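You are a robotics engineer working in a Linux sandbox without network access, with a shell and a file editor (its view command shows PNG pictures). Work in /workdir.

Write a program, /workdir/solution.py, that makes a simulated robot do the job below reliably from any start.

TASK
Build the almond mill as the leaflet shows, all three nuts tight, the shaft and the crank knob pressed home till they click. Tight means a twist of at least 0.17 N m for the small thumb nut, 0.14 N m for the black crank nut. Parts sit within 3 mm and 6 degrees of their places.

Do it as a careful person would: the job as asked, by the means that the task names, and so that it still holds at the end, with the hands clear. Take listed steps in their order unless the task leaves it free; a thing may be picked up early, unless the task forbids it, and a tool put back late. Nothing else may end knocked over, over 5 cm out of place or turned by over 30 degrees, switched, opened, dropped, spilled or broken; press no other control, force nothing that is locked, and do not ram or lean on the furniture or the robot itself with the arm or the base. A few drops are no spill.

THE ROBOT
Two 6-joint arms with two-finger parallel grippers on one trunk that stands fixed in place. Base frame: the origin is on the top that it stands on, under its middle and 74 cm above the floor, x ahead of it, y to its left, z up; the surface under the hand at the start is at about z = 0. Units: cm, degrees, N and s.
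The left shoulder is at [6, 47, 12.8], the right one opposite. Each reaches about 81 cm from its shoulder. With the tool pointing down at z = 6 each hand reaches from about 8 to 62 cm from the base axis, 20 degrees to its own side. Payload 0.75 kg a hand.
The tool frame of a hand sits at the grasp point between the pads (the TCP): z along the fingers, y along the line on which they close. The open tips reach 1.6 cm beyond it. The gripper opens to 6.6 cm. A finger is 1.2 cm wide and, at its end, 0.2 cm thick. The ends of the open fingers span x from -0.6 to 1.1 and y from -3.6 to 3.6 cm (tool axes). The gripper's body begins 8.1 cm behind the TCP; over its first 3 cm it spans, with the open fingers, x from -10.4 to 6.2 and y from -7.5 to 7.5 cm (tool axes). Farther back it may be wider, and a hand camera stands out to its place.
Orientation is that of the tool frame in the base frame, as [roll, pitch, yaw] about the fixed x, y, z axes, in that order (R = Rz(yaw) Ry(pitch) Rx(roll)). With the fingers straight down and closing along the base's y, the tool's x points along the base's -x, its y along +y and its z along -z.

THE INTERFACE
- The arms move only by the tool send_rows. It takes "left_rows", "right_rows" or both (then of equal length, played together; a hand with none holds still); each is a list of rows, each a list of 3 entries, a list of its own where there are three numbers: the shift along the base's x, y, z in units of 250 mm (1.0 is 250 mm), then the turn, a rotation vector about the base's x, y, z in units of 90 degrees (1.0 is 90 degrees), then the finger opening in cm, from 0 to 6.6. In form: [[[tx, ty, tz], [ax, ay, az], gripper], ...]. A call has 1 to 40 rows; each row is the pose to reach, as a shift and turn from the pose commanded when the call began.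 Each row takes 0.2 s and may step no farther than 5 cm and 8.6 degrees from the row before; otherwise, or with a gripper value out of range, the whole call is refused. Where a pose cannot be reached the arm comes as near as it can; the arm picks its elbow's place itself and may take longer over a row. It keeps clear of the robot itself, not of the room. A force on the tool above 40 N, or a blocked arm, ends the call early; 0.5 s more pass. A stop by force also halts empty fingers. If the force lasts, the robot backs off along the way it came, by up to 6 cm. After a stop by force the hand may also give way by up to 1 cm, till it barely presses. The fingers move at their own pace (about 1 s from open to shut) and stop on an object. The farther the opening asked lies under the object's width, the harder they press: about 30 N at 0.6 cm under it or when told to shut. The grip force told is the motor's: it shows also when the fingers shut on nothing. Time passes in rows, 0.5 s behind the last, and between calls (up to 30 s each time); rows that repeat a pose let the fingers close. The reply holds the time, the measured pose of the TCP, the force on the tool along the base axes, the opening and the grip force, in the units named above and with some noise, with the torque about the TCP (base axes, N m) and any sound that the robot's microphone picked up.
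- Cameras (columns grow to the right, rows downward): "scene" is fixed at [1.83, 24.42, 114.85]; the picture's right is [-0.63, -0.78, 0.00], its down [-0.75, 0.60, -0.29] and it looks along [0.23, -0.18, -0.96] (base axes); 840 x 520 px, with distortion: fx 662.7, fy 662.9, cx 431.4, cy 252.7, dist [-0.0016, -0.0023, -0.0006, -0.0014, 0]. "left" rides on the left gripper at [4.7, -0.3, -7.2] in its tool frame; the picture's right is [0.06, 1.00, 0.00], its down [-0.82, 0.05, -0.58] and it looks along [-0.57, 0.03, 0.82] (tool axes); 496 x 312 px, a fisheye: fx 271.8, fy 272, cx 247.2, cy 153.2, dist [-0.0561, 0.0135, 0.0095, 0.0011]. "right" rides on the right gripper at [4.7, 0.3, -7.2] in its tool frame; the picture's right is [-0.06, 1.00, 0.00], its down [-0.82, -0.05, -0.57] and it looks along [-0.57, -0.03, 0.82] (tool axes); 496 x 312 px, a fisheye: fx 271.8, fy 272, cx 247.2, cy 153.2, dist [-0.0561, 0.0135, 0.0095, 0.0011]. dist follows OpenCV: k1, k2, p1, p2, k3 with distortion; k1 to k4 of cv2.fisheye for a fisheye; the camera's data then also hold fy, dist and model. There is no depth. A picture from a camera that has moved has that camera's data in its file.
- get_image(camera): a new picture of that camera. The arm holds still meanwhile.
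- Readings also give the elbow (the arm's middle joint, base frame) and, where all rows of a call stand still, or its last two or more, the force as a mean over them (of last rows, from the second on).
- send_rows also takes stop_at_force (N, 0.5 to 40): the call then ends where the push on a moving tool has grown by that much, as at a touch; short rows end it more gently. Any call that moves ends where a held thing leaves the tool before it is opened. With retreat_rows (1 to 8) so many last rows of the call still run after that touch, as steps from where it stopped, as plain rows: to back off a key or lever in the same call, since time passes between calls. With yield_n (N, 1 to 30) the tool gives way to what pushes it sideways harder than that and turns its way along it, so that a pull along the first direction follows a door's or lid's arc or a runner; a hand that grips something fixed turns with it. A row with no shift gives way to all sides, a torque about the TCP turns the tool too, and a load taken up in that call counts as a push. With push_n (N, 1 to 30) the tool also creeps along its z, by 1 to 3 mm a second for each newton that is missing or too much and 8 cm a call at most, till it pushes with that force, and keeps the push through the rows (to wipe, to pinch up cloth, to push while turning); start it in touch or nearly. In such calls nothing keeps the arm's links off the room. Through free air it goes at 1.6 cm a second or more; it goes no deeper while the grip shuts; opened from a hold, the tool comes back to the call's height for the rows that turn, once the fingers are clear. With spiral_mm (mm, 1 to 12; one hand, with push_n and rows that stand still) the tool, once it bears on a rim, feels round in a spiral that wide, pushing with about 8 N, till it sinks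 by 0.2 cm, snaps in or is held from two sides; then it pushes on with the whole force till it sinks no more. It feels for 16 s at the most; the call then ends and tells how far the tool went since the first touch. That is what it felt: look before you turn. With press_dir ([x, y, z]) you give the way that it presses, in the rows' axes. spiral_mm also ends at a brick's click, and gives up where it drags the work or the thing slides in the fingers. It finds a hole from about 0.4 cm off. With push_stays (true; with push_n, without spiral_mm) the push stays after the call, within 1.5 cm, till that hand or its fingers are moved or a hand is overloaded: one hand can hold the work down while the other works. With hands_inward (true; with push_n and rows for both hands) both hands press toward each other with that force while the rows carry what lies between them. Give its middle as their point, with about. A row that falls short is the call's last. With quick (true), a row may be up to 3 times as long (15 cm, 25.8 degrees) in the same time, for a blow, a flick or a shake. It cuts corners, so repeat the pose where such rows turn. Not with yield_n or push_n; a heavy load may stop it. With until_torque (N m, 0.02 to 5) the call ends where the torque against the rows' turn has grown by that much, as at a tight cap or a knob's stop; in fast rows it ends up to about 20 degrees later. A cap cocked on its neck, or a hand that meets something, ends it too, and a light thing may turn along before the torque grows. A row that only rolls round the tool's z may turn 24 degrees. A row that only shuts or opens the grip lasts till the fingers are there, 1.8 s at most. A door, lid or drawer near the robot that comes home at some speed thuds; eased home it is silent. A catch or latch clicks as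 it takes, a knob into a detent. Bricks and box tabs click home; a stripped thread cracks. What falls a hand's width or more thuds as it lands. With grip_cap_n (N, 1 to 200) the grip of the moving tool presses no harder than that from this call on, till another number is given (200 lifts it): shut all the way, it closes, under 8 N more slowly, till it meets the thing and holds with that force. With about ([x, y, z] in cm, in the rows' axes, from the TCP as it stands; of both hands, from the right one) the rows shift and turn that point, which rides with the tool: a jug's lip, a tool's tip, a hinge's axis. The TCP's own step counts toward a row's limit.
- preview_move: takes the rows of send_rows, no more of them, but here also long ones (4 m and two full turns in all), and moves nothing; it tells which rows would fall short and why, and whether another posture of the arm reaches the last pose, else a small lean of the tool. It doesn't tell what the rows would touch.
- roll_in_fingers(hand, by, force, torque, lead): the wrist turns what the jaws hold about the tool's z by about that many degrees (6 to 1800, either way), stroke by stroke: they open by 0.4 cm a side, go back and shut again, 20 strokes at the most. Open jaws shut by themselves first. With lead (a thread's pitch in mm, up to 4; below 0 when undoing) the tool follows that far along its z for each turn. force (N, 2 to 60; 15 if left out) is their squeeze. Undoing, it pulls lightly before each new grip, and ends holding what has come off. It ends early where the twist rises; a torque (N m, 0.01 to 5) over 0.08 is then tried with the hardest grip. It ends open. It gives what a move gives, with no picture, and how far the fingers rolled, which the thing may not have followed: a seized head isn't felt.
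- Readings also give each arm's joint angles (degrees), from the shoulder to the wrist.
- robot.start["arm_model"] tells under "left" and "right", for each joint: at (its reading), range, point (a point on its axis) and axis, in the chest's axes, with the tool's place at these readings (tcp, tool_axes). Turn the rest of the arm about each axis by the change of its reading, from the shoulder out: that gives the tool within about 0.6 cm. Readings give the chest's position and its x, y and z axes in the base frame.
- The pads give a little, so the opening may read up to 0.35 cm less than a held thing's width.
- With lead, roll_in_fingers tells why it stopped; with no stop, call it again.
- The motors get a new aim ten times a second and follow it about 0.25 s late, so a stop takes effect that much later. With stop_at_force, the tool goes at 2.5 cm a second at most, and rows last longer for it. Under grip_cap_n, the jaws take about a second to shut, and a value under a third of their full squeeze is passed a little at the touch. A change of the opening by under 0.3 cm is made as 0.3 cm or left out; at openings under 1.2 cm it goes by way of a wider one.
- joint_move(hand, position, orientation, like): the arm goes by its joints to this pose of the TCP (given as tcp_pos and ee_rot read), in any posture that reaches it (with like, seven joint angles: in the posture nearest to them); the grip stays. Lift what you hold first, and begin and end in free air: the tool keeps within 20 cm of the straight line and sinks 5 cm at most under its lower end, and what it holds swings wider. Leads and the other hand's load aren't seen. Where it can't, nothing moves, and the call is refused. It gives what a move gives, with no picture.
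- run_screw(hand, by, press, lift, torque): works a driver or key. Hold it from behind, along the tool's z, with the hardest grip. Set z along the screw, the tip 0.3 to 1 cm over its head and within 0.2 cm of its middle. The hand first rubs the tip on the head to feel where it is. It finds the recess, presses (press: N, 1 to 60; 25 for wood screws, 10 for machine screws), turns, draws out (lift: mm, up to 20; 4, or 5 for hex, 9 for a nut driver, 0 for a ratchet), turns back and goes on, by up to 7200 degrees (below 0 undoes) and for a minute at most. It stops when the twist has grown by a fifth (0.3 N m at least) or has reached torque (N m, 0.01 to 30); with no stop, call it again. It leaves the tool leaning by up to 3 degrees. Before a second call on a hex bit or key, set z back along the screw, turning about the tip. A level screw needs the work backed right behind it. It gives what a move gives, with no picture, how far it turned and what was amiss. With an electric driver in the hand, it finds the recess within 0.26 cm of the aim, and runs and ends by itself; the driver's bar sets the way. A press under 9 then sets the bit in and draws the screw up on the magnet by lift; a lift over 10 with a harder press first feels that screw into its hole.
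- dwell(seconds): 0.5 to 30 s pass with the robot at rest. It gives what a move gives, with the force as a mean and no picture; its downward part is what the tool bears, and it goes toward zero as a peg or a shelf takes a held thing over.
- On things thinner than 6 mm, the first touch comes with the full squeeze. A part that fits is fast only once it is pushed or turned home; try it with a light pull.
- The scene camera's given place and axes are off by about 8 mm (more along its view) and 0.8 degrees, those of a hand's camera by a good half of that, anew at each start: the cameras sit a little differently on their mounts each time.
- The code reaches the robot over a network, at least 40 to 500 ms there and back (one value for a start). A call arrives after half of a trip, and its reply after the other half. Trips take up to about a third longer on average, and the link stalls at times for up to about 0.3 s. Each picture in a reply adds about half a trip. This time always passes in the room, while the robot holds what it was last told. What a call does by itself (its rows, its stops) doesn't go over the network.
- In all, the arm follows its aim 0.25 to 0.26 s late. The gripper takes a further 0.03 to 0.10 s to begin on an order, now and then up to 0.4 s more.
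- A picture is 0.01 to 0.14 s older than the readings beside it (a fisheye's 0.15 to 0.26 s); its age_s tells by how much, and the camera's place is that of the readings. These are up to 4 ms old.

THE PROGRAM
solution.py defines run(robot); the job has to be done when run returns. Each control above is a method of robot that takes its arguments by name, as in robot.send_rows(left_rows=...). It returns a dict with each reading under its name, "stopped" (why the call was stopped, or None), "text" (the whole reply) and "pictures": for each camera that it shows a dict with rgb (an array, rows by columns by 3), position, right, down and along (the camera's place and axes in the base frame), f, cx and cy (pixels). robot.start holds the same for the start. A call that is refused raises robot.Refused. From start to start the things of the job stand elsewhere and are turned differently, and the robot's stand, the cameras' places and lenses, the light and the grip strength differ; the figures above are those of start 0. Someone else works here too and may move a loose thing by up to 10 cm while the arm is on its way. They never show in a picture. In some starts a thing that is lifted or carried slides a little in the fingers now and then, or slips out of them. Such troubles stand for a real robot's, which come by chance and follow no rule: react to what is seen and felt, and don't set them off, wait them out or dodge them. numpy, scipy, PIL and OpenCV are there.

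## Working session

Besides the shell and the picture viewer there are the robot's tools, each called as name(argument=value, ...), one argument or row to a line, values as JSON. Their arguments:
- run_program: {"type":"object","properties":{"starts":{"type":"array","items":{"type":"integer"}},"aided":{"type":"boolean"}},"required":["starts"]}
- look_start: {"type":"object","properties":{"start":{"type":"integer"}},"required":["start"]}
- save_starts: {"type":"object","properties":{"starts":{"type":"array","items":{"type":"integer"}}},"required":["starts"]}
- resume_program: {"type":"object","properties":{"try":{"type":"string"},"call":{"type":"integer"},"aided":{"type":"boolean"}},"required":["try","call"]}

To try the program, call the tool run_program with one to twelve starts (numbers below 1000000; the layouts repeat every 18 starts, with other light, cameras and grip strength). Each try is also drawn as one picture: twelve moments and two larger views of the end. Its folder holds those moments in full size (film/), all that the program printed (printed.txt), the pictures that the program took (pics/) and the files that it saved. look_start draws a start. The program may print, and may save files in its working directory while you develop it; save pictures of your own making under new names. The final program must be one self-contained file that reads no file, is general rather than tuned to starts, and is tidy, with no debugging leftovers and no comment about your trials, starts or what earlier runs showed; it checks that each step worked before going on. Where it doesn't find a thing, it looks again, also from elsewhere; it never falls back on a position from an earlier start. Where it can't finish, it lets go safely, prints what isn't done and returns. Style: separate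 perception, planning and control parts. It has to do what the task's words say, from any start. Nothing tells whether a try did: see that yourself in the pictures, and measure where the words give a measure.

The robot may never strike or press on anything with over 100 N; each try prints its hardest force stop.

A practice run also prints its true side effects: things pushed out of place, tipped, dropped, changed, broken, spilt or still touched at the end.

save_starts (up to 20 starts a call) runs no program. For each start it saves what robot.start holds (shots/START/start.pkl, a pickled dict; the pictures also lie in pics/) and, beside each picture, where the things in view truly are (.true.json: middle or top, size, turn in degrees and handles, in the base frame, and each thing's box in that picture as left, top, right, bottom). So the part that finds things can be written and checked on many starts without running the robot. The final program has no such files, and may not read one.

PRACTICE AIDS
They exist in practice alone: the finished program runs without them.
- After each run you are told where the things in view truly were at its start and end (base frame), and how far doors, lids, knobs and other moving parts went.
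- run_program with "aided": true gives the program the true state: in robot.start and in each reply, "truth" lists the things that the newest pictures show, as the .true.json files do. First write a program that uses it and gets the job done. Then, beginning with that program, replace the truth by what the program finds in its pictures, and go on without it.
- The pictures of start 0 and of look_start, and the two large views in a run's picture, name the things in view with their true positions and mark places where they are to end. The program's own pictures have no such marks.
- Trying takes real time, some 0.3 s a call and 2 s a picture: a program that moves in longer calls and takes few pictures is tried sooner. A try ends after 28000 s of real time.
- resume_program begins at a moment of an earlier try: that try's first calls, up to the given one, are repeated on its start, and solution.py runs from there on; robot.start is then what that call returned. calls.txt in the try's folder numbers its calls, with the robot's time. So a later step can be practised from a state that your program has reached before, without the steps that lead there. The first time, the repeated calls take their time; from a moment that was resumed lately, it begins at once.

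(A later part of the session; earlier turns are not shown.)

```bash
cd /workdir/dev/src; cat 17_parts.py 18_leaflet.py
```

```text
@dataclass(frozen=True)
class Grip:
    """A way to hold a part: where the pads meet it, and how the tool stands there."""

    point: tuple
    width: float
    yaw: float = 0.0
    lean: float = 0.0
    spare: float = 1.6

    @property
    def opening(self):
        return min(WIDEST, self.width + self.spare)

    def tool(self, tilt):
        """The tool's pose in the part's axes, tilted about the line on which it closes."""
        sink = 0.6 * np.cos(np.radians(tilt)) + 0.55 * abs(np.sin(np.radians(tilt))) - 0.6
        return (shift(*self.point) @ turn_z(self.yaw) @ turn_x(self.lean) @ shift(z=sink)
                @ turn_y(-tilt) @ DOWN @ shift(*-PAD))


@dataclass(frozen=True, eq=False)
class Kind:
    """A kind of thing.

    period: the turn after which it looks the same; 0 if it is round.
    rest: how deep it stands in the rest without which it would fall over.
    lie: for a part that has fallen over, its own pose in the axes of the place where it lies.
    righted: the kind that such a part becomes as a hand turns it toward upright.
    """

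    name: str
    look: tuple
    shape: Shape
    period: float = 0
    grips: tuple = ()
    rest: float = 0.0
    lie: np.ndarray = field(default_factory=shift)
    righted: "Kind" = None

    @property
    def standing(self):
        return self.righted.standing if self.righted else self


def _base_shape():
    front = [(4.3, 4.3), (4.84, 4.3), (4.84, 4.78), (5.76, 4.78), (5.76, 4.3), (6.3, 4.3),
             (6.3, 6.3), (4.3, 6.3)]
    back = front + [(4.3, 5.76), (4.78, 5.76), (4.78, 4.84), (4.3, 4.84)]
    posts = [Prism(np.array(back if y > 0 else front) * (x, y), 1.6, 6.6)
             for x in (-1, 1) for y in (-1, 1)]
    studs = [Lathe([(0, 6.6), (0.29, 6.6), (0.29, 8.85), (0, 8.85)], a, a) for a in (-5.5, 5.5)]
    return Shape(block(-7.72, 7.72, -7.72, 7.72, 0.35, 1.6), *posts, *studs)


def _drawer_shape():
    walls = [(-4.1, -4.7), (-3.6, -4.7), (-3.6, 5.0), (3.6, 5.0), (3.6, -4.7), (4.1, -4.7),
             (4.1, 5.5), (-4.1, 5.5)]
    return Shape(Prism(walls, 0, 4.0), block(-4.1, 4.1, -5.5, -4.7, 0, 4.7),
                 block(-3.6, 3.6, -4.7, 5.0, 0, 0.5))


def _flanged(bore, neck, neck_height, radius, height):
    return Shape(Lathe([(bore, 0), (neck, 0), (neck, neck_height), (radius, neck_height),
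                        (radius, height), (bore, height)]))


def _tube(bore, radius, bottom, top):
    return Lathe([(bore, bottom), (radius, bottom), (radius, top), (bore, top)])


def _both_ways(point, width, yaw=0.0, lean=0.0, spare=1.6):
    return Grip(point, width, yaw, lean, spare), Grip(point, width, yaw + 180, -lean, spare)


# Looks from above: how much lighter, redder and yellower than the table.
BLACK, SILVER, GREEN = (-0.6, 0, -0.04), (0.1, 0, -0.02), (-0.5, -0.33, 0)
BRASS, COPPER = (-0.28, 0.18, 0.65), (-0.3, 0.33, 0.45)
BEECH, WALNUT = (-0.4, 0.24, 0.35), (-0.85, 0.2, 0.18)

BASE = Kind("mill base", BLACK, _base_shape(), 360)
PANEL = Kind("side panel", BEECH, Shape(block(-4.7, 4.7, -0.4, 0.4, 0, 5.0)), 180,
             _both_ways((0, 0, 3.8), 0.8, spare=1.3), rest=1.0)
DRAWER = Kind("meal drawer", BEECH, _drawer_shape(), 360, _both_ways((0, -5.1, 3.8), 0.8))
DECK = Kind("green deck plate", GREEN,
            Shape(block(-6.7, 6.7, -6.7, 6.7, 0, 1.0,
                        [(5.5, 5.5, 0.33), (-5.5, -5.5, 0.33), (0, 0, 1.85)]),
                  _tube(2.36, 2.89, 1.0, 2.2), _tube(0.5, 0.86, 0.5, 1.6)), 180,
            (Grip((0, 0, 1.8), 5.8, -45),))
THUMB_NUT = Kind("small thumb nut", BRASS, _flanged(0.3, 0.75, 0.54, 1.23, 1.5),
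                 grips=(Grip((-0.2, 0, 1.0), 2.5),))
THREAD = [(0.39, height) for height in np.arange(9.92, 11.1, 0.125)]
SHAFT = Kind("mill shaft", SILVER,
             Shape(Lathe([(0, 0), (0.3, 0), (0.3, 1.15), (0.39, 1.15), *THREAD, (0.28, 11.3),
                          (0, 11.3)])),
             grips=(Grip((0, 0, 4.9), 0.8, spare=2.0),), rest=2.1)
CONE = Kind("cone burr", BLACK,
            Shape(Lathe([(0.44, 0), (1.4, 0), (0.9, 1.2), (0.9, 2.1), (0.44, 2.1)])),
            grips=(Grip((0, 0, 1.9), 1.8),))
RING = Kind("ring burr", BLACK, Shape(_tube(1.73, 2.28, 0, 2.2)), grips=(Grip((0, 0, 1.95), 4.6),))
WORM = Kind("feed worm", SILVER,
            Shape(Lathe([(0.44, 0.05), (1.0, 0.05), (1.0, 2.0), (0.85, 2.2), (0.44, 2.2)])),
            grips=(Grip((0, 0, 1.4), 2.0),))
HOPPER = Kind("copper hopper", COPPER,
              Shape(Lathe([(2.37, 0), (2.68, 0), (2.68, 1.37), (4.6, 4.22), (4.6, 4.8),
                           (4.23, 4.8), (4.23, 4.28), (2.37, 1.41)])),
              grips=_both_ways((0, 4.42, 4.85), 0.35))
BRIDGE = Kind("black bridge", BLACK,
              Shape(block(-5.27, 5.27, -1.2, 1.2, 0.5, 1.3, [(0, 0, 0.75)]),
                    block(-5.27, -4.78, -1.2, 1.2, 0, 0.5), block(4.78, 5.27, -1.2, 1.2, 0, 0.5)),
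              180, (Grip((0, 0, 1.05), 2.4),))
BUSH = Kind("brass bush", BRASS, _flanged(0.46, 0.68, 0.75, 1.18, 1.5),
            grips=(Grip((0, 0, 1.45), 2.35),))
CRANK = Kind("mill crank", SILVER,
             Shape(_tube(0.46, 1.14, 0, 1.17), block(0.85, 7.8, -0.78, 0.78, 0, 0.68),
                   Lathe([(0, 0.68), (0.34, 0.68), (0.34, 2.25), (0, 2.25)], 6.95)),
             360, _both_ways((2.3, 0, 0.75), 1.6))
SPACER = Kind("copper spacer", COPPER, Shape(_tube(0.47, 1.08, 0, 0.8)), grips=(Grip((0, 0, 0.75), 2.2),))
CRANK_NUT = Kind("black crank nut", BLACK, _flanged(0.44, 0.78, 0.58, 1.38, 1.45),
                 grips=(Grip((-0.2, 0, 1.0), 2.8),))
KNOB_PROFILE = np.array([(0, 0), (1.07, 0), (1.07, 1.6), (1.38, 2.07), (1.38, 3.08), (0.9, 3.6),
                         (0, 3.6)])
KNOB = Kind("crank knob", WALNUT, Shape(Lathe(KNOB_PROFILE)), grips=(Grip((0, 0, 2.55), 2.8),))
CRANK_WITH_KNOB = Shape(*CRANK.shape.solids[:2], Lathe(KNOB_PROFILE + (0, 0.75), 6.95))
FITTED_CRANK = replace(CRANK, grips=_both_ways((3.6, 0, 0.75), 1.6, spare=1.8))
POST = Kind("corner post", BLACK, Shape(block(-1, 1, -1, 1, 1.6, 6.6)), 90, (Grip((0, 0, 4), 2.0),))
RACK = Kind("panel rack", BEECH,
            Shape(*(block(-3.5, 3.5, a, b, 0, 1.4)
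                    for a, b in ((-5.6, -4.53), (-3.47, -0.53), (0.53, 3.47), (4.53, 5.6)))), 180)
HOLDER = Kind("shaft holder", BEECH, Shape(_tube(0.48, 1.89, 0, 2.6)))
PEG = Kind("peg rest", BEECH, Shape(Lathe([(0, 0), (1.6, 0), (1.6, 0.4), (0.33, 0.4), (0.33, 1.15),
                                    (0, 1.15)])))
MAST = Kind("robot's mast", BLACK, Shape(_tube(0, 5.0, 0, 7), _tube(0, 3.5, 7, 60)))
STAND = Kind("arm's stand", BLACK, Shape(_tube(0, 10.3, 0, 2), _tube(0, 6.5, 2, 18)))

# Rests are found together with the parts that stand in them.
FULL_RACK = Kind("rack of panels", BEECH,
                 Shape(*RACK.shape.solids,
                       *(block(-4.7, 4.7, y - 0.4, y + 0.4, 0.4, 5.4) for y in (-4, 0, 4))), 180)
FULL_HOLDER = Kind("shaft in its holder", BEECH,
                   Shape(*HOLDER.shape.solids, _tube(0, 0.39, 0.4, 11.8)))
CONTENTS = {FULL_RACK: [(RACK, shift())] + [(PANEL, shift(0, y, 0.4)) for y in (-4, 0, 4)],
            FULL_HOLDER: [(HOLDER, shift()), (SHAFT, shift(z=0.5))]}


def _fallen(righted, turn, *grips, period=360):
    """A part turned over on the table; the grips are given in the part's own axes."""
    part = righted.standing
    turned = Shape(*(Moved(solid, turn) for solid in part.shape.solids))
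    lie, holds = shift(*-turned.middle[:2], -turned.low[2]) @ turn, ()
    for grip in grips:
        point = np.array(grip.point, float)
        for pose in (righted.lie, lie):
            point += pose[2, :3] * max(0, LOWEST_SLANT_GRIP - apply(pose, point)[2])
        holds += _both_ways(tuple(apply(lie, point) - 0.2 * UP), grip.width,
                            heading((lie @ grip.tool(0))[:3, 1]) - 90)
    return Kind(part.name, part.look, Shape(*(Moved(solid, lie) for solid in part.shape.solids)),
                period, holds, lie=lie, righted=righted)


def _tumbled(kind, height, *leans):
    """A round part on its side, on its head, and leaning by some angles."""
    grip = Grip((0, 0, height), kind.grips[0].width)
    on_side = _fallen(kind, turn_y(90), grip)
    return [on_side, _fallen(on_side, turn_y(180), grip, period=0),
            *(_fallen(kind, turn_y(lean), grip) for lean in leans)]


def _fallen_kinds():
    """The ways in which parts that were dropped come to rest."""
    kinds = [*_tumbled(THUMB_NUT, 1.04, 43), *_tumbled(BUSH, 1.12, 54), *_tumbled(KNOB, 2.55),
             *_tumbled(CRANK_NUT, 1.02, 44), _tumbled(CONE, 1.65)[1]]
    kinds += [_tumbled(kind, kind.shape.middle[2])[0] for kind in (SHAFT, RING, WORM, SPACER)]
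    top = Grip((0, 0, 1.65), 1.8)
    kinds += [_fallen(_fallen(CONE, turn_y(20), top), turn_y(108), top)]
    rims, neck = [Grip((0, y, 5.0), 0.35) for y in (-4.42, 4.42)], Grip((0, 0, 0.55), 5.4)
    kinds += [_fallen(HOPPER, turn_y(66), *rims),
              _fallen(_fallen(HOPPER, turn_y(90)), turn_y(180), neck, period=0)]
    kinds += [_fallen(CRANK, turn_x(angle), Grip((6.95, 0, 1.6), 0.7, 90)) for angle in (90, -90)]
    middle = Grip((0, 0, 0.9), 2.4)
    on_end = _fallen(BRIDGE, turn_y(90), middle)
    kinds += [on_end, _fallen(on_end, turn_y(180), middle, period=180)]
    on_end = _fallen(PANEL, turn_y(90), Grip((0, 0, 2.5), 0.8), period=180)
    return kinds + [on_end, _fallen(on_end, turn_x(90), Grip((0, 0, 2.5), 5.0, lean=90), period=180)]


# How high above the table the pads have to be when the hand is tilted far.
LOWEST_SLANT_GRIP = 0.92
FALLEN = _fallen_kinds()


def attitudes(kind):
    return [kind] + [fallen for fallen in FALLEN if fallen.standing is kind]


@dataclass(eq=False)
class Thing:
    """A thing on the table, where it was last seen."""

    kind: Kind
    pose: np.ndarray
    fitted: bool = False

    @property
    def body(self):
        return self.kind.shape, self.pose

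    @property
    def middle(self):
        return apply(self.pose, self.kind.shape.middle)


@dataclass(frozen=True, eq=False)
class Step:
    """One step of the leaflet: a part, the part that guides it, and its seat in that one's axes.

    entry: the height above the seat at which the close fit begins.
    rise: the height above the seat at which the part is clear of the mill.
    leeway: how far from its seat the part may be left.
    stop: the height above the seat from which on the part is caught, and may be let go.
    thrust: how the hand bears on the top of a part that has to click home.
    pinch: how the fingers squeeze a part and its guide till it clicks home.
    torque: the twist that makes a nut tight, in N m.
    """

    kind: Kind
    guide: Kind
    seat: np.ndarray
    entry: float
    rise: float
    leeway: float = 0.35
    stop: float = 0.4
    thrust: Grip = None
    pinch: Grip = None
    torque: float = 0.0

    @property
    def drops_in(self):
        return not (self.thrust or self.pinch or self.torque)


def _on_shaft(kind, height, **finish):
    entry = SHAFT.shape.height - height
    return Step(kind, SHAFT, shift(z=height), entry, entry, **finish)


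# Degrees by which the crank hangs down in the play that its nut leaves.
CRANK_DROOP = 2
CRANK_STEP = _on_shaft(CRANK, 8.14)
LEAFLET = [
    Step(PANEL, BASE, upright((0, 5.3, 1.6)), 4.9, 5.0),
    Step(PANEL, BASE, upright((5.3, 0, 1.6), 90), 4.9, 5.0),
    Step(PANEL, BASE, upright((-5.3, 0, 1.6), 90), 4.9, 5.0),
    Step(DRAWER, BASE, shift(0, -0.75, 1.6), 5.0, 5.0, leeway=0.12),
    Step(DECK, BASE, shift(z=6.6), 2.4, 2.4),
    Step(THUMB_NUT, DECK, shift(5.5, 5.5, 1.0), 1.25, 1.25, stop=0.85, torque=0.17),
    Step(THUMB_NUT, DECK, shift(-5.5, -5.5, 1.0), 1.25, 1.25, stop=0.85, torque=0.17),
    Step(SHAFT, DECK, shift(z=0.45), 1.15, 2.0, stop=0.75, thrust=Grip((0, 0, 2.4), 0.8, spare=3.2)),
    _on_shaft(CONE, 1.2),
    Step(RING, DECK, shift(z=1.0), 1.2, 10.9, stop=0.72),
    _on_shaft(WORM, 3.25),
    Step(HOPPER, DECK, shift(z=2.2), 1.0, 9.7),
    Step(BRIDGE, SHAFT, shift(z=6.07), 4.85, 5.4, leeway=0.09),
    _on_shaft(BUSH, 6.64),
    CRANK_STEP,
    _on_shaft(SPACER, 9.34),
    _on_shaft(CRANK_NUT, 10.14, stop=0.98, torque=0.14),
    Step(KNOB, CRANK, shift(6.95, 0, 0.7), 1.55, 1.55, stop=0.65, pinch=Grip((0, 0, 1.6), 4.4)),
]
```

```bash
cd /workdir/dev/src; cat 20_view.py 22_calibrate.py
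```

```text
# ======================================================================================
# PERCEPTION
# ======================================================================================

EDGE_BINS = 8


@dataclass
class Calibration:
    """How an arm's joints and its camera truly sit, against what is read."""

    kinematics: Kinematics = None
    joints: np.ndarray = field(default_factory=lambda: np.zeros(6))
    mount: np.ndarray = field(default_factory=lambda: np.zeros(6))

    def correction(self, angles):
        """The pose that takes the tool from where it is read to where it is."""
        if self.kinematics is None:
            return np.eye(4)
        forward = self.kinematics.forward
        return forward(angles + self.joints) @ inverse(forward(angles))


class View:
    """A picture, with the camera's place and, for a hand camera, the hand's state."""

    def __init__(self, picture, calibration, angles=None, read_tool=None, opening=None):
        self.rgb = picture["rgb"]
        self.size = np.array(self.rgb.shape[1::-1])
        self.focal = np.array([picture["f"], picture.get("fy", picture["f"])])
        self.centre = np.array([picture["cx"], picture["cy"]])
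        self.distortion = np.array(picture.get("dist", np.zeros(5)), float)
        self.fisheye = picture.get("model") == "fisheye"
        axes = np.array([picture[name] for name in ("right", "down", "along")]).T
        place = picture["position"]
        if read_tool is not None:
            place = apply(read_tool, calibration.kinematics.camera)
        self.read_pose = make_pose(place, Rotation.from_matrix(axes).as_matrix())
        self.angles, self.read_tool, self.opening = angles, read_tool, opening
        self.calibrate(calibration)

    def calibrate(self, calibration):
        correction = calibration.correction(self.angles)
        self.pose = correction @ self.read_pose @ twist(calibration.mount)
        self.eye = self.pose[:3, 3]
        self.tool = None if self.read_tool is None else correction @ self.read_tool

    def shrunk(self, factor):
        """The same view with fewer pixels."""
        view = copy(self)
        for name, member in vars(View).items():
            if isinstance(member, cached_property):
                vars(view).pop(name, None)
        view.rgb = cv2.resize(self.rgb, None, fx=1 / factor, fy=1 / factor, interpolation=cv2.INTER_AREA)
        view.size, view.focal = self.size // factor, self.focal / factor
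        view.centre = (self.centre + 0.5) / factor - 0.5
        return view

    def project(self, points):
        local = (points - self.eye) @ self.pose[:3, :3]
        k = self.distortion
        if self.fisheye:
            radius = np.maximum(norm(local[..., :2]), 1e-9)
            angle = np.arctan2(radius, local[..., 2])
            scale = angle * np.polyval([*k[::-1], 1], angle ** 2) / radius
            return local[..., :2] * scale[..., None] * self.focal + self.centre
        flat = local[..., :2] / np.maximum(local[..., 2:], 1e-3)
        square = (flat ** 2).sum(-1, keepdims=True)
        skew = 2 * (flat * k[[3, 2]]).sum(-1, keepdims=True)
        flat = flat * (1 + k[0] * square + k[1] * square ** 2 + skew) + square * k[[3, 2]]
        return flat * self.focal + self.centre

    def local_rays(self, pixels):
        flat = ((np.asarray(pixels, float) - self.centre) / self.focal).reshape(-1, 1, 2)
        lens = cv2.fisheye if self.fisheye else cv2
        flat = lens.undistortPoints(flat, np.eye(3), self.distortion).reshape(-1, 2)
        return unit(np.c_[flat, np.ones(len(flat))])

    def rays(self, pixels):
        return self.local_rays(pixels) @ self.pose[:3, :3].T

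    def on_level(self, pixels, z):
        rays = self.rays(pixels)
        return self.eye + rays * ((z - self.eye[2]) / np.minimum(rays[:, 2:], -1e-3))

    def scale(self, point):
        """Pixels for each cm at that point."""
        return self.focal[0] / norm(point - self.eye)

    def behind_fingers(self, points, margin=0.08):
        hidden = np.zeros(len(points), bool)
        if self.tool is None:
            return hidden
        local = apply(inverse(self.tool), np.vstack([self.eye, points]))
        for side, planes in itertools.product((-1, 1), FINGER_HULLS):
            mirrored = local * (1, side, 1) - (0, self.opening / 2, 0)
            heights = mirrored @ planes[:, :3].T + planes[:, 3] - margin
            slope = heights[1:] - heights[0] + 1e-12
            share = -heights[0] / slope
            enter = np.where(slope < 0, share, 0).max(1)
            leave = np.where(slope > 0, share, 1).min(1)
            hidden |= np.maximum(enter, 0) < np.minimum(leave, 1)
        return hidden

    def shows(self, points, margin=0.08):
        pixels = self.project(points)
        inside = ((pixels > 3) & (pixels < self.size - 4)).all(1)
        return inside & ~self.behind_fingers(points, margin)

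    @cached_property
    def clear(self):
        """Mask of the pixels that the fingers leave free."""
        columns, rows = np.meshgrid(*(np.arange(1.5, n, 4) for n in self.size))
        points = self.eye + 30 * self.rays(np.c_[columns.ravel(), rows.ravel()])
        free = ~self.behind_fingers(points, 0.15).reshape(rows.shape)
        return cv2.resize(free.astype(np.float32), tuple(self.size)) > 0.9

    def covered_by(self, things):
        """Mask of the pixels within the things' convex outlines."""
        mask = np.zeros(self.size[::-1], np.uint8)
        for shape, pose in (thing.body for thing in things):
            points = apply(pose, shape.edges(apply(inverse(pose), self.eye), 0.5)[0])
            points = points[unit(points - self.eye) @ self.pose[:3, 2] > 0.3]
            if len(points):
                cv2.fillConvexPoly(mask, cv2.convexHull(self.project(points).astype(np.int32)), 1)
        return mask > 0

    @cached_property
    def tones(self):
        """Log brightness and two log colour contrasts."""
        smooth = cv2.GaussianBlur(self.rgb.astype(np.float32), (0, 0), 0.7)
        red, green, blue = np.moveaxis(np.log(smooth + 20), 2, 0)
        return np.dstack([(red + green + blue) / 3, red - green, (red + green) / 2 - blue])

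    @cached_property
    def table_tones(self):
        samples = self.tones[self.clear][::7]
        return np.median(samples[samples[:, 0] > np.percentile(samples[:, 0], 25)], axis=0)

    @cached_property
    def gradients(self):
        return [cv2.Scharr(self.tones, cv2.CV_32F, *order) / 32 for order in ((1, 0), (0, 1))]

    @cached_property
    def faint(self):
        """The edge strength that is hardly told from the picture's grain."""
        strength = np.sqrt(sum((g ** 2).sum(2) for g in self.gradients))
        return max(0.012, 3.0 * float(np.percentile(strength[self.clear], 35)))

    @cached_property
    def edge_maps(self):
        """For each direction across an edge, how surely one runs through or by each pixel."""
        gx, gy = self.gradients
        total = (gx ** 2 + gy ** 2).sum(2) + 1e-9
        maps = []
        for angle in np.arange(EDGE_BINS) * np.pi / EDGE_BINS:
            c, s = float(np.cos(angle)), float(np.sin(angle))
            power = ((c * gx + s * gy) ** 2).sum(2)
            line = np.zeros((5, 5), np.uint8)
            dx, dy = round(2 * c), round(2 * s)
            cv2.line(line, (2 - dx, 2 - dy), (2 + dx, 2 + dy), 1)
            crest = power / (cv2.dilate(power, line) + 1e-9)
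            sharp = (np.sqrt(power) - np.sqrt(cv2.erode(power, line))) ** 2
            sure = sharp / (sharp + self.faint ** 2 / 2) * crest ** 2 * (power / total) ** 3
            maps.append(np.maximum(sure, 0.7 * cv2.dilate(sure, np.ones((3, 3), np.uint8))))
        return np.array(maps)

    def edges_across(self, pixels, normals, reach):
        """Offsets along each normal at which edges cross it, and how sure each is."""
        steps = np.arange(-reach - 1, reach + 1.1, 0.5)
        spots = (pixels[:, None] + normals[:, None] * steps[:, None]).astype(np.float32)
        along = (normals[:, None, ::-1] * (1, -1)).astype(np.float32)
        slope = sum(cv2.remap(g, spots + along * k, None, cv2.INTER_CUBIC) * n[:, None, None]
                    for g, n in zip(self.gradients, normals.T) for k in (-1, 0, 1))
        strength = norm(slope) / 3
        steepness = strength * np.exp(cv2.remap(self.tones, spots, None, cv2.INTER_CUBIC)[..., 0])
        before, here, after = steepness[:, :-2], steepness[:, 1:-1], steepness[:, 2:]
        peak = (here >= before) & (here > after)
        between = (before - after) / np.minimum(before - 2 * here + after, -1e-9) / 4
        sure = strength ** 2 / (strength ** 2 + (1.5 * self.faint) ** 2)
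        return steps[1:-1] + between * peak, sure[:, 1:-1] * peak


@dataclass
class Outline:
    """The edges of a shape that a view shows: in the shape's axes and in the picture."""

    points: np.ndarray
    pixels: np.ndarray
    normals: np.ndarray

    @cached_property
    def weights(self):
        """Points count the more, the fewer others run their way."""
        rarity = (np.abs(self.normals @ self.normals.T) > 0.85).sum(1) ** -0.6
        return rarity * len(rarity) / max(rarity.sum(), 1e-9)


def outline(view, shape, pose, others=(), spacing=3.0):
    """The edges in sight; others are (shape, pose) pairs that may stand before them."""
    eye = apply(inverse(pose), view.eye)
    points, directions = shape.edges(eye, spacing / view.scale(apply(pose, shape.middle)))
    placed = apply(pose, points)
    keep = np.flatnonzero(view.shows(placed))
    for body, place in ((shape, pose), *others):
        back = inverse(place)
        keep = keep[~body.hides(apply(back, placed[keep]), apply(back, view.eye))]
    pixels = view.project(placed[keep])
    along = unit(view.project(apply(pose, points[keep] + 0.01 * directions[keep])) - pixels)
    return Outline(points[keep], pixels, along[:, ::-1] * (1, -1))


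def edge_support(view, edges, moves):
    """The share of an outline that lies on edges, for each move (moves x points x 2)."""
    angles = np.arctan2(edges.normals[:, 1], edges.normals[:, 0])
    bins = np.rint(angles / np.pi * EDGE_BINS).astype(int) % EDGE_BINS
    spots = np.clip(np.rint(edges.pixels + moves), 0, view.size - 1).astype(np.int32)
    return view.edge_maps[bins, spots[..., 1], spots[..., 0]] @ edges.weights / (len(bins) + 8)


def pixel_motion(view, edges, pose, pivot):
    """How each outline point moves in the picture with the six motions about a pivot."""
    local = apply(inverse(pivot) @ pose, edges.points)
    moved = [apply(pivot @ twist(step), local) for step in np.eye(6) * 1e-3]
    return (view.project(np.array(moved)) - edges.pixels) / 1e-3


@dataclass
class Fit:
    """A pose found in pictures: the share of its edges seen there, and their number."""

    pose: np.ndarray
    support: float
    count: int


def refine(views, shape, pose, freedom, others=(), pivot=None, reach=4.0, carried=False):
    """Draws a shape onto the nearest edges of the views.

    freedom: how far the pose may be off, along and about the axes of the pivot, which is given
    in the shape's axes. A carried shape's pose is given in the tool's axes.
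    """
    pivot = np.eye(4) if pivot is None else pivot
    stiffness = 1 / np.maximum(np.array(freedom, float), 1e-4) ** 2
    total, support, count = np.zeros(6), 0.0, 0
    for widths in ((reach / 2, reach / 3, reach / 4), (1.0, 0.8, 0.7), (0.7, 0.6, 0.6)):
        rows = []
        for view in views:
            placed = view.tool @ pose if carried else pose
            edges = outline(view, shape, placed, others)
            if len(edges.points):
                motion = pixel_motion(view, edges, placed, placed @ pivot)
                rows.append(((motion * edges.normals).sum(2).T, edges.weights,
                             *view.edges_across(edges.pixels, edges.normals, np.ceil(reach))))
        if not rows:
            return Fit(pose, 0.0, 0)
        slopes, weights, offsets, sure = map(np.concatenate, zip(*rows))
        step = np.zeros(6)
        for width in np.repeat(widths, 3):
            belief = sure * np.exp(-0.5 * ((offsets - (slopes @ step)[:, None]) / width) ** 2)
            seen = belief.sum(1)
            aim = (belief * offsets).sum(1) / (seen + 1e-9)
            weighted = slopes.T * (seen / (seen + 0.25))
            step = np.linalg.solve(weighted @ slopes + np.diag(stiffness),
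                                   weighted @ aim - stiffness * total)
        pose = pose @ pivot @ twist(step) @ inverse(pivot)
        total += step
        near = np.abs(offsets - (slopes @ step)[:, None]) < 1.1
        count = len(slopes)
        support = float((sure * near).max(1) @ weights / (count + 8))
    return Fit(pose, support, count)


def search(views, shape, poses, offsets, others=(), carried=False, keep=1, doubt=1e-9):
    """The best few of the poses, each shifted by its best offset, with their support.

    doubt: a number of edge points counted as not found, against poses that are hardly in view.
    """
    found = []
    for pose in poses:
        support, weight = np.zeros(len(offsets)), doubt
        for view in views:
            frame = view.tool if carried else np.eye(4)
            edges = outline(view, shape, frame @ pose, others, spacing=4.0)
            if len(edges.points):
                pivot = frame @ shift(*pose[:3, 3])
                moves = np.tensordot(offsets, pixel_motion(view, edges, frame @ pose, pivot)[:3], 1)
                support += edge_support(view, edges, moves) * len(edges.points)
                weight += len(edges.points)
        for _ in range(keep):
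            best = support.argmax()
            found.append((support[best] / weight, shift(*offsets[best]) @ pose))
            support[norm(offsets - offsets[best]) < 0.25] = 0
    return sorted(found, key=lambda entry: -entry[0])[:keep]


def offsets_within(step, x=0.0, y=0.0, z=0.0):
    axes = [np.arange(-round(reach / step), round(reach / step) + 1) * step for reach in (x, y, z)]
    return np.array(np.meshgrid(*axes)).reshape(3, -1).T


def locate(views, shape, pose, within, turn=0.0, others=(), lift=0.03, lean=0.05):
    """Finds a standing shape within some cm and some degrees of a pose."""
    step = 1.5 / max(view.scale(pose[:3, 3]) for view in views)
    count = int(np.ceil(np.radians(turn) * shape.radius / step / 2.5))
    poses = [pose @ turn_z(yaw) for yaw in np.linspace(-turn, turn, 2 * count + 1)]
    found = search(views, shape, poses, offsets_within(step, within, within), others, keep=2)
    freedom = (1, 1, lift, lean, lean, 5 if turn else 0)
    fits = [refine(views, shape, guess, freedom, others) for _, guess in found]
    return max(fits, key=lambda fit: fit.support - 0.04 * flat_distance(fit.pose, pose))



def finger_distances(views):
    """Each pixel's distance from the fingers' outline, at three times the pictures' size."""
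    grey = np.percentile([view.rgb.mean(2) for view in views], 70, axis=0).astype(np.uint8)
    grey = cv2.resize(grey, None, fx=3, fy=3, interpolation=cv2.INTER_CUBIC)
    free = cv2.threshold(grey, 0, 1, cv2.THRESH_OTSU)[1]
    outside, inside = (cv2.distanceTransform(mask, cv2.DIST_L2, 0) for mask in (free, 1 - free))
    return cv2.GaussianBlur(outside - inside, (0, 0), 2) / 3


def finger_misfit(view, distances):
    points = np.vstack([np.linspace(*edge, 8)[1:-1] for edge in FINGER_EDGES])
    pixels = view.project(apply(view.tool, both_fingers(points, view.opening)))
    return map_coordinates(distances, 3 * pixels.T[::-1] + 1, order=1, mode="nearest", output=float)


def shared_features(views):
    """Features that pairs of views share: the views' numbers, and the ray in each camera."""
    sift = cv2.SIFT_create(contrastThreshold=0.015, enable_precise_upscale=True)
    features, numbers, rays = {}, [], []
    for number, view in enumerate(views):
        mask = cv2.erode(view.clear.astype(np.uint8), np.ones((9, 9), np.uint8))
        spots, looks = sift.detectAndCompute(cv2.cvtColor(view.rgb, cv2.COLOR_RGB2GRAY), mask)
        fine = [index for index, spot in enumerate(spots) if spot.size < 9]
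        if len(fine) > 15:
            features[number] = (view.local_rays([spots[index].pt for index in fine]),
                                unit(np.sqrt(looks[fine])))
    for pair in itertools.combinations(features, 2):
        (first, first_looks), (second, second_looks) = (features[number] for number in pair)
        unlike = 1 - first_looks @ second_looks.T
        match, least = unlike.argmin(1), np.partition(unlike, 1, axis=1)
        good = (least[:, 0] < 0.65 * least[:, 1]) & (unlike.argmin(0)[match] == range(len(match)))
        both = np.stack([first[good], second[match[good]]], 1)
        if len(both) >= 14:
            flat = (both[..., :2] / both[..., 2:]).swapaxes(0, 1).copy()
            agree = cv2.findEssentialMat(*flat, np.eye(3), cv2.RANSAC, 0.999, 0.004)[1]
            if agree is not None and agree.sum() >= max(14, len(both) / 3):
                rays.extend(both[agree.ravel() > 0])
                numbers += [pair] * int(agree.sum())
    return np.array(numbers, int).reshape(-1, 2), np.array(rays).reshape(-1, 2, 3)


def feature_misfit(views, numbers, rays):
    """By how many pixels the two rays to each shared feature miss one another."""
    poses = np.array([view.pose for view in views])[numbers]
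    first, second = np.einsum("nkij,nkj->kni", poses[..., :3, :3], rays)
    across = poses[:, 1, :3, 3] - poses[:, 0, :3, 3]
    planes = np.cross(across, first), np.cross(across, second)
    return views[0].focal[0] * (planes[0] * second).sum(1) / np.hypot(*map(norm, planes))


def robust_fit(misfit, values, spread, widths):
    """Values, expected within a spread of zero, that leave the least misfit but for outliers."""
    for width in widths:
        errors = misfit(values)
        slopes = np.array([(misfit(values + step) - errors) / 1e-3
                           for step in 1e-3 * np.eye(len(values))]).T
        step = np.zeros(len(values))
        for _ in range(4):
            weighted = slopes.T / (1 + ((errors + slopes @ step) / width) ** 2) ** 1.5
            step = -np.linalg.solve(weighted @ slopes + np.diag(spread ** -2.0),
                                    weighted @ errors + values / spread ** 2)
        values = values + step
    misfit(values)
    return values


def edge_sightings(view, thing, others):
    """Points of a thing, with the pixel and the normal of the edge that a view shows at each."""
    fit = refine([view], *thing.body, (0.3, 0.3, 0.1, 0, 0, 0), others)
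    edges = outline(view, thing.kind.shape, fit.pose, others, spacing=8.0)
    if fit.support < 0.55 or not len(edges.points):
        return None
    offsets, sure = view.edges_across(edges.pixels, edges.normals, 1.0)
    pixels = edges.pixels + edges.normals * np.take_along_axis(offsets, sure.argmax(1)[:, None], 1)
    good = sure.max(1) > 0.5
    return Outline(edges.points[good], pixels[good], edges.normals[good])


class Calibrator:
    """Fits the arms' calibrations to views: by the fingers, shared features and known things."""

    SPREAD = np.tile([1.2, 0.4, 0.4, 2.5, 1.5, 2.0] + [0.5] * 6, 2)

    def __init__(self, calibrations, views):
        self.calibrations, self.by_hand = calibrations, views
        self.views = [view for hand in HANDS for view in views[hand]]
        self.distances = {hand: finger_distances(views[hand]) for hand in HANDS}
        self.values = robust_fit(self._fingers, np.zeros(24), self.SPREAD, (30, 15, 8, 4, 2, 1))
        self.features = shared_features(self.views)
        self.values = robust_fit(self._fingers_and_features, self.values, self.SPREAD,
                                 (30, 15, 8, 4, 2, 1, 0.7, 0.7))

    def _fingers(self, values):
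        for hand, (joints, mount) in zip(HANDS, values.reshape(2, 2, 6)):
            self.calibrations[hand].joints, self.calibrations[hand].mount = joints, mount
            for view in self.by_hand[hand]:
                view.calibrate(self.calibrations[hand])
        return np.concatenate([finger_misfit(self.by_hand[hand][0], self.distances[hand])
                               for hand in HANDS])

    def _fingers_and_features(self, values):
        """The fingers count many times over, so that the features cannot outvote them."""
        return np.r_[np.tile(self._fingers(values) / 3, 40),
                     feature_misfit(self.views, *self.features)]

    def feature_points(self):
        """Where the shared features lie."""
        numbers, rays = self.features
        poses = np.array([view.pose for view in self.views])[numbers]
        first, second = np.einsum("nkij,nkj->kni", poses[..., :3, :3], rays)
        normal = np.cross(first, second)
        sure = (norm(normal) > 0.15) & (np.abs(feature_misfit(self.views, numbers, rays)) < 1)
        reach = (np.cross(poses[:, 1, :3, 3] - poses[:, 0, :3, 3], second) * normal).sum(1)
        return poses[sure, 0, :3, 3] + first[sure] * (reach[sure] / norm(normal[sure]) ** 2)[:, None]

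    def level(self, things):
        """Refits the calibrations, and the things' places, so that they stand on the table."""
        sightings = [(view, number, edges) for number, thing in enumerate(things)
                     for view in nearest_views(self.views, *thing.body, count=8)
                     if (edges := edge_sightings(view, thing, bodies_near(things, thing.pose, thing)))]
        poses = [thing.pose for thing in things]

        def misfit(values):
            errors = [self._fingers_and_features(values[:24])]
            for thing, pose, (x, y, yaw) in zip(things, poses, values[24:].reshape(-1, 3)):
                thing.pose = shift(x, y) @ pose @ turn_z(yaw * bool(thing.kind.period))
            for view, number, edges in sightings:
                pixels = view.project(apply(things[number].pose, edges.points))
                errors.append(((pixels - edges.pixels) * edges.normals).sum(1) / 1.5)
            return np.concatenate(errors)

        extra = np.ones(3 * len(things))
        self.values = robust_fit(misfit, np.r_[self.values, 0 * extra], np.r_[self.SPREAD, extra],
                                 (3, 1.5, 0.7))[:24]
```

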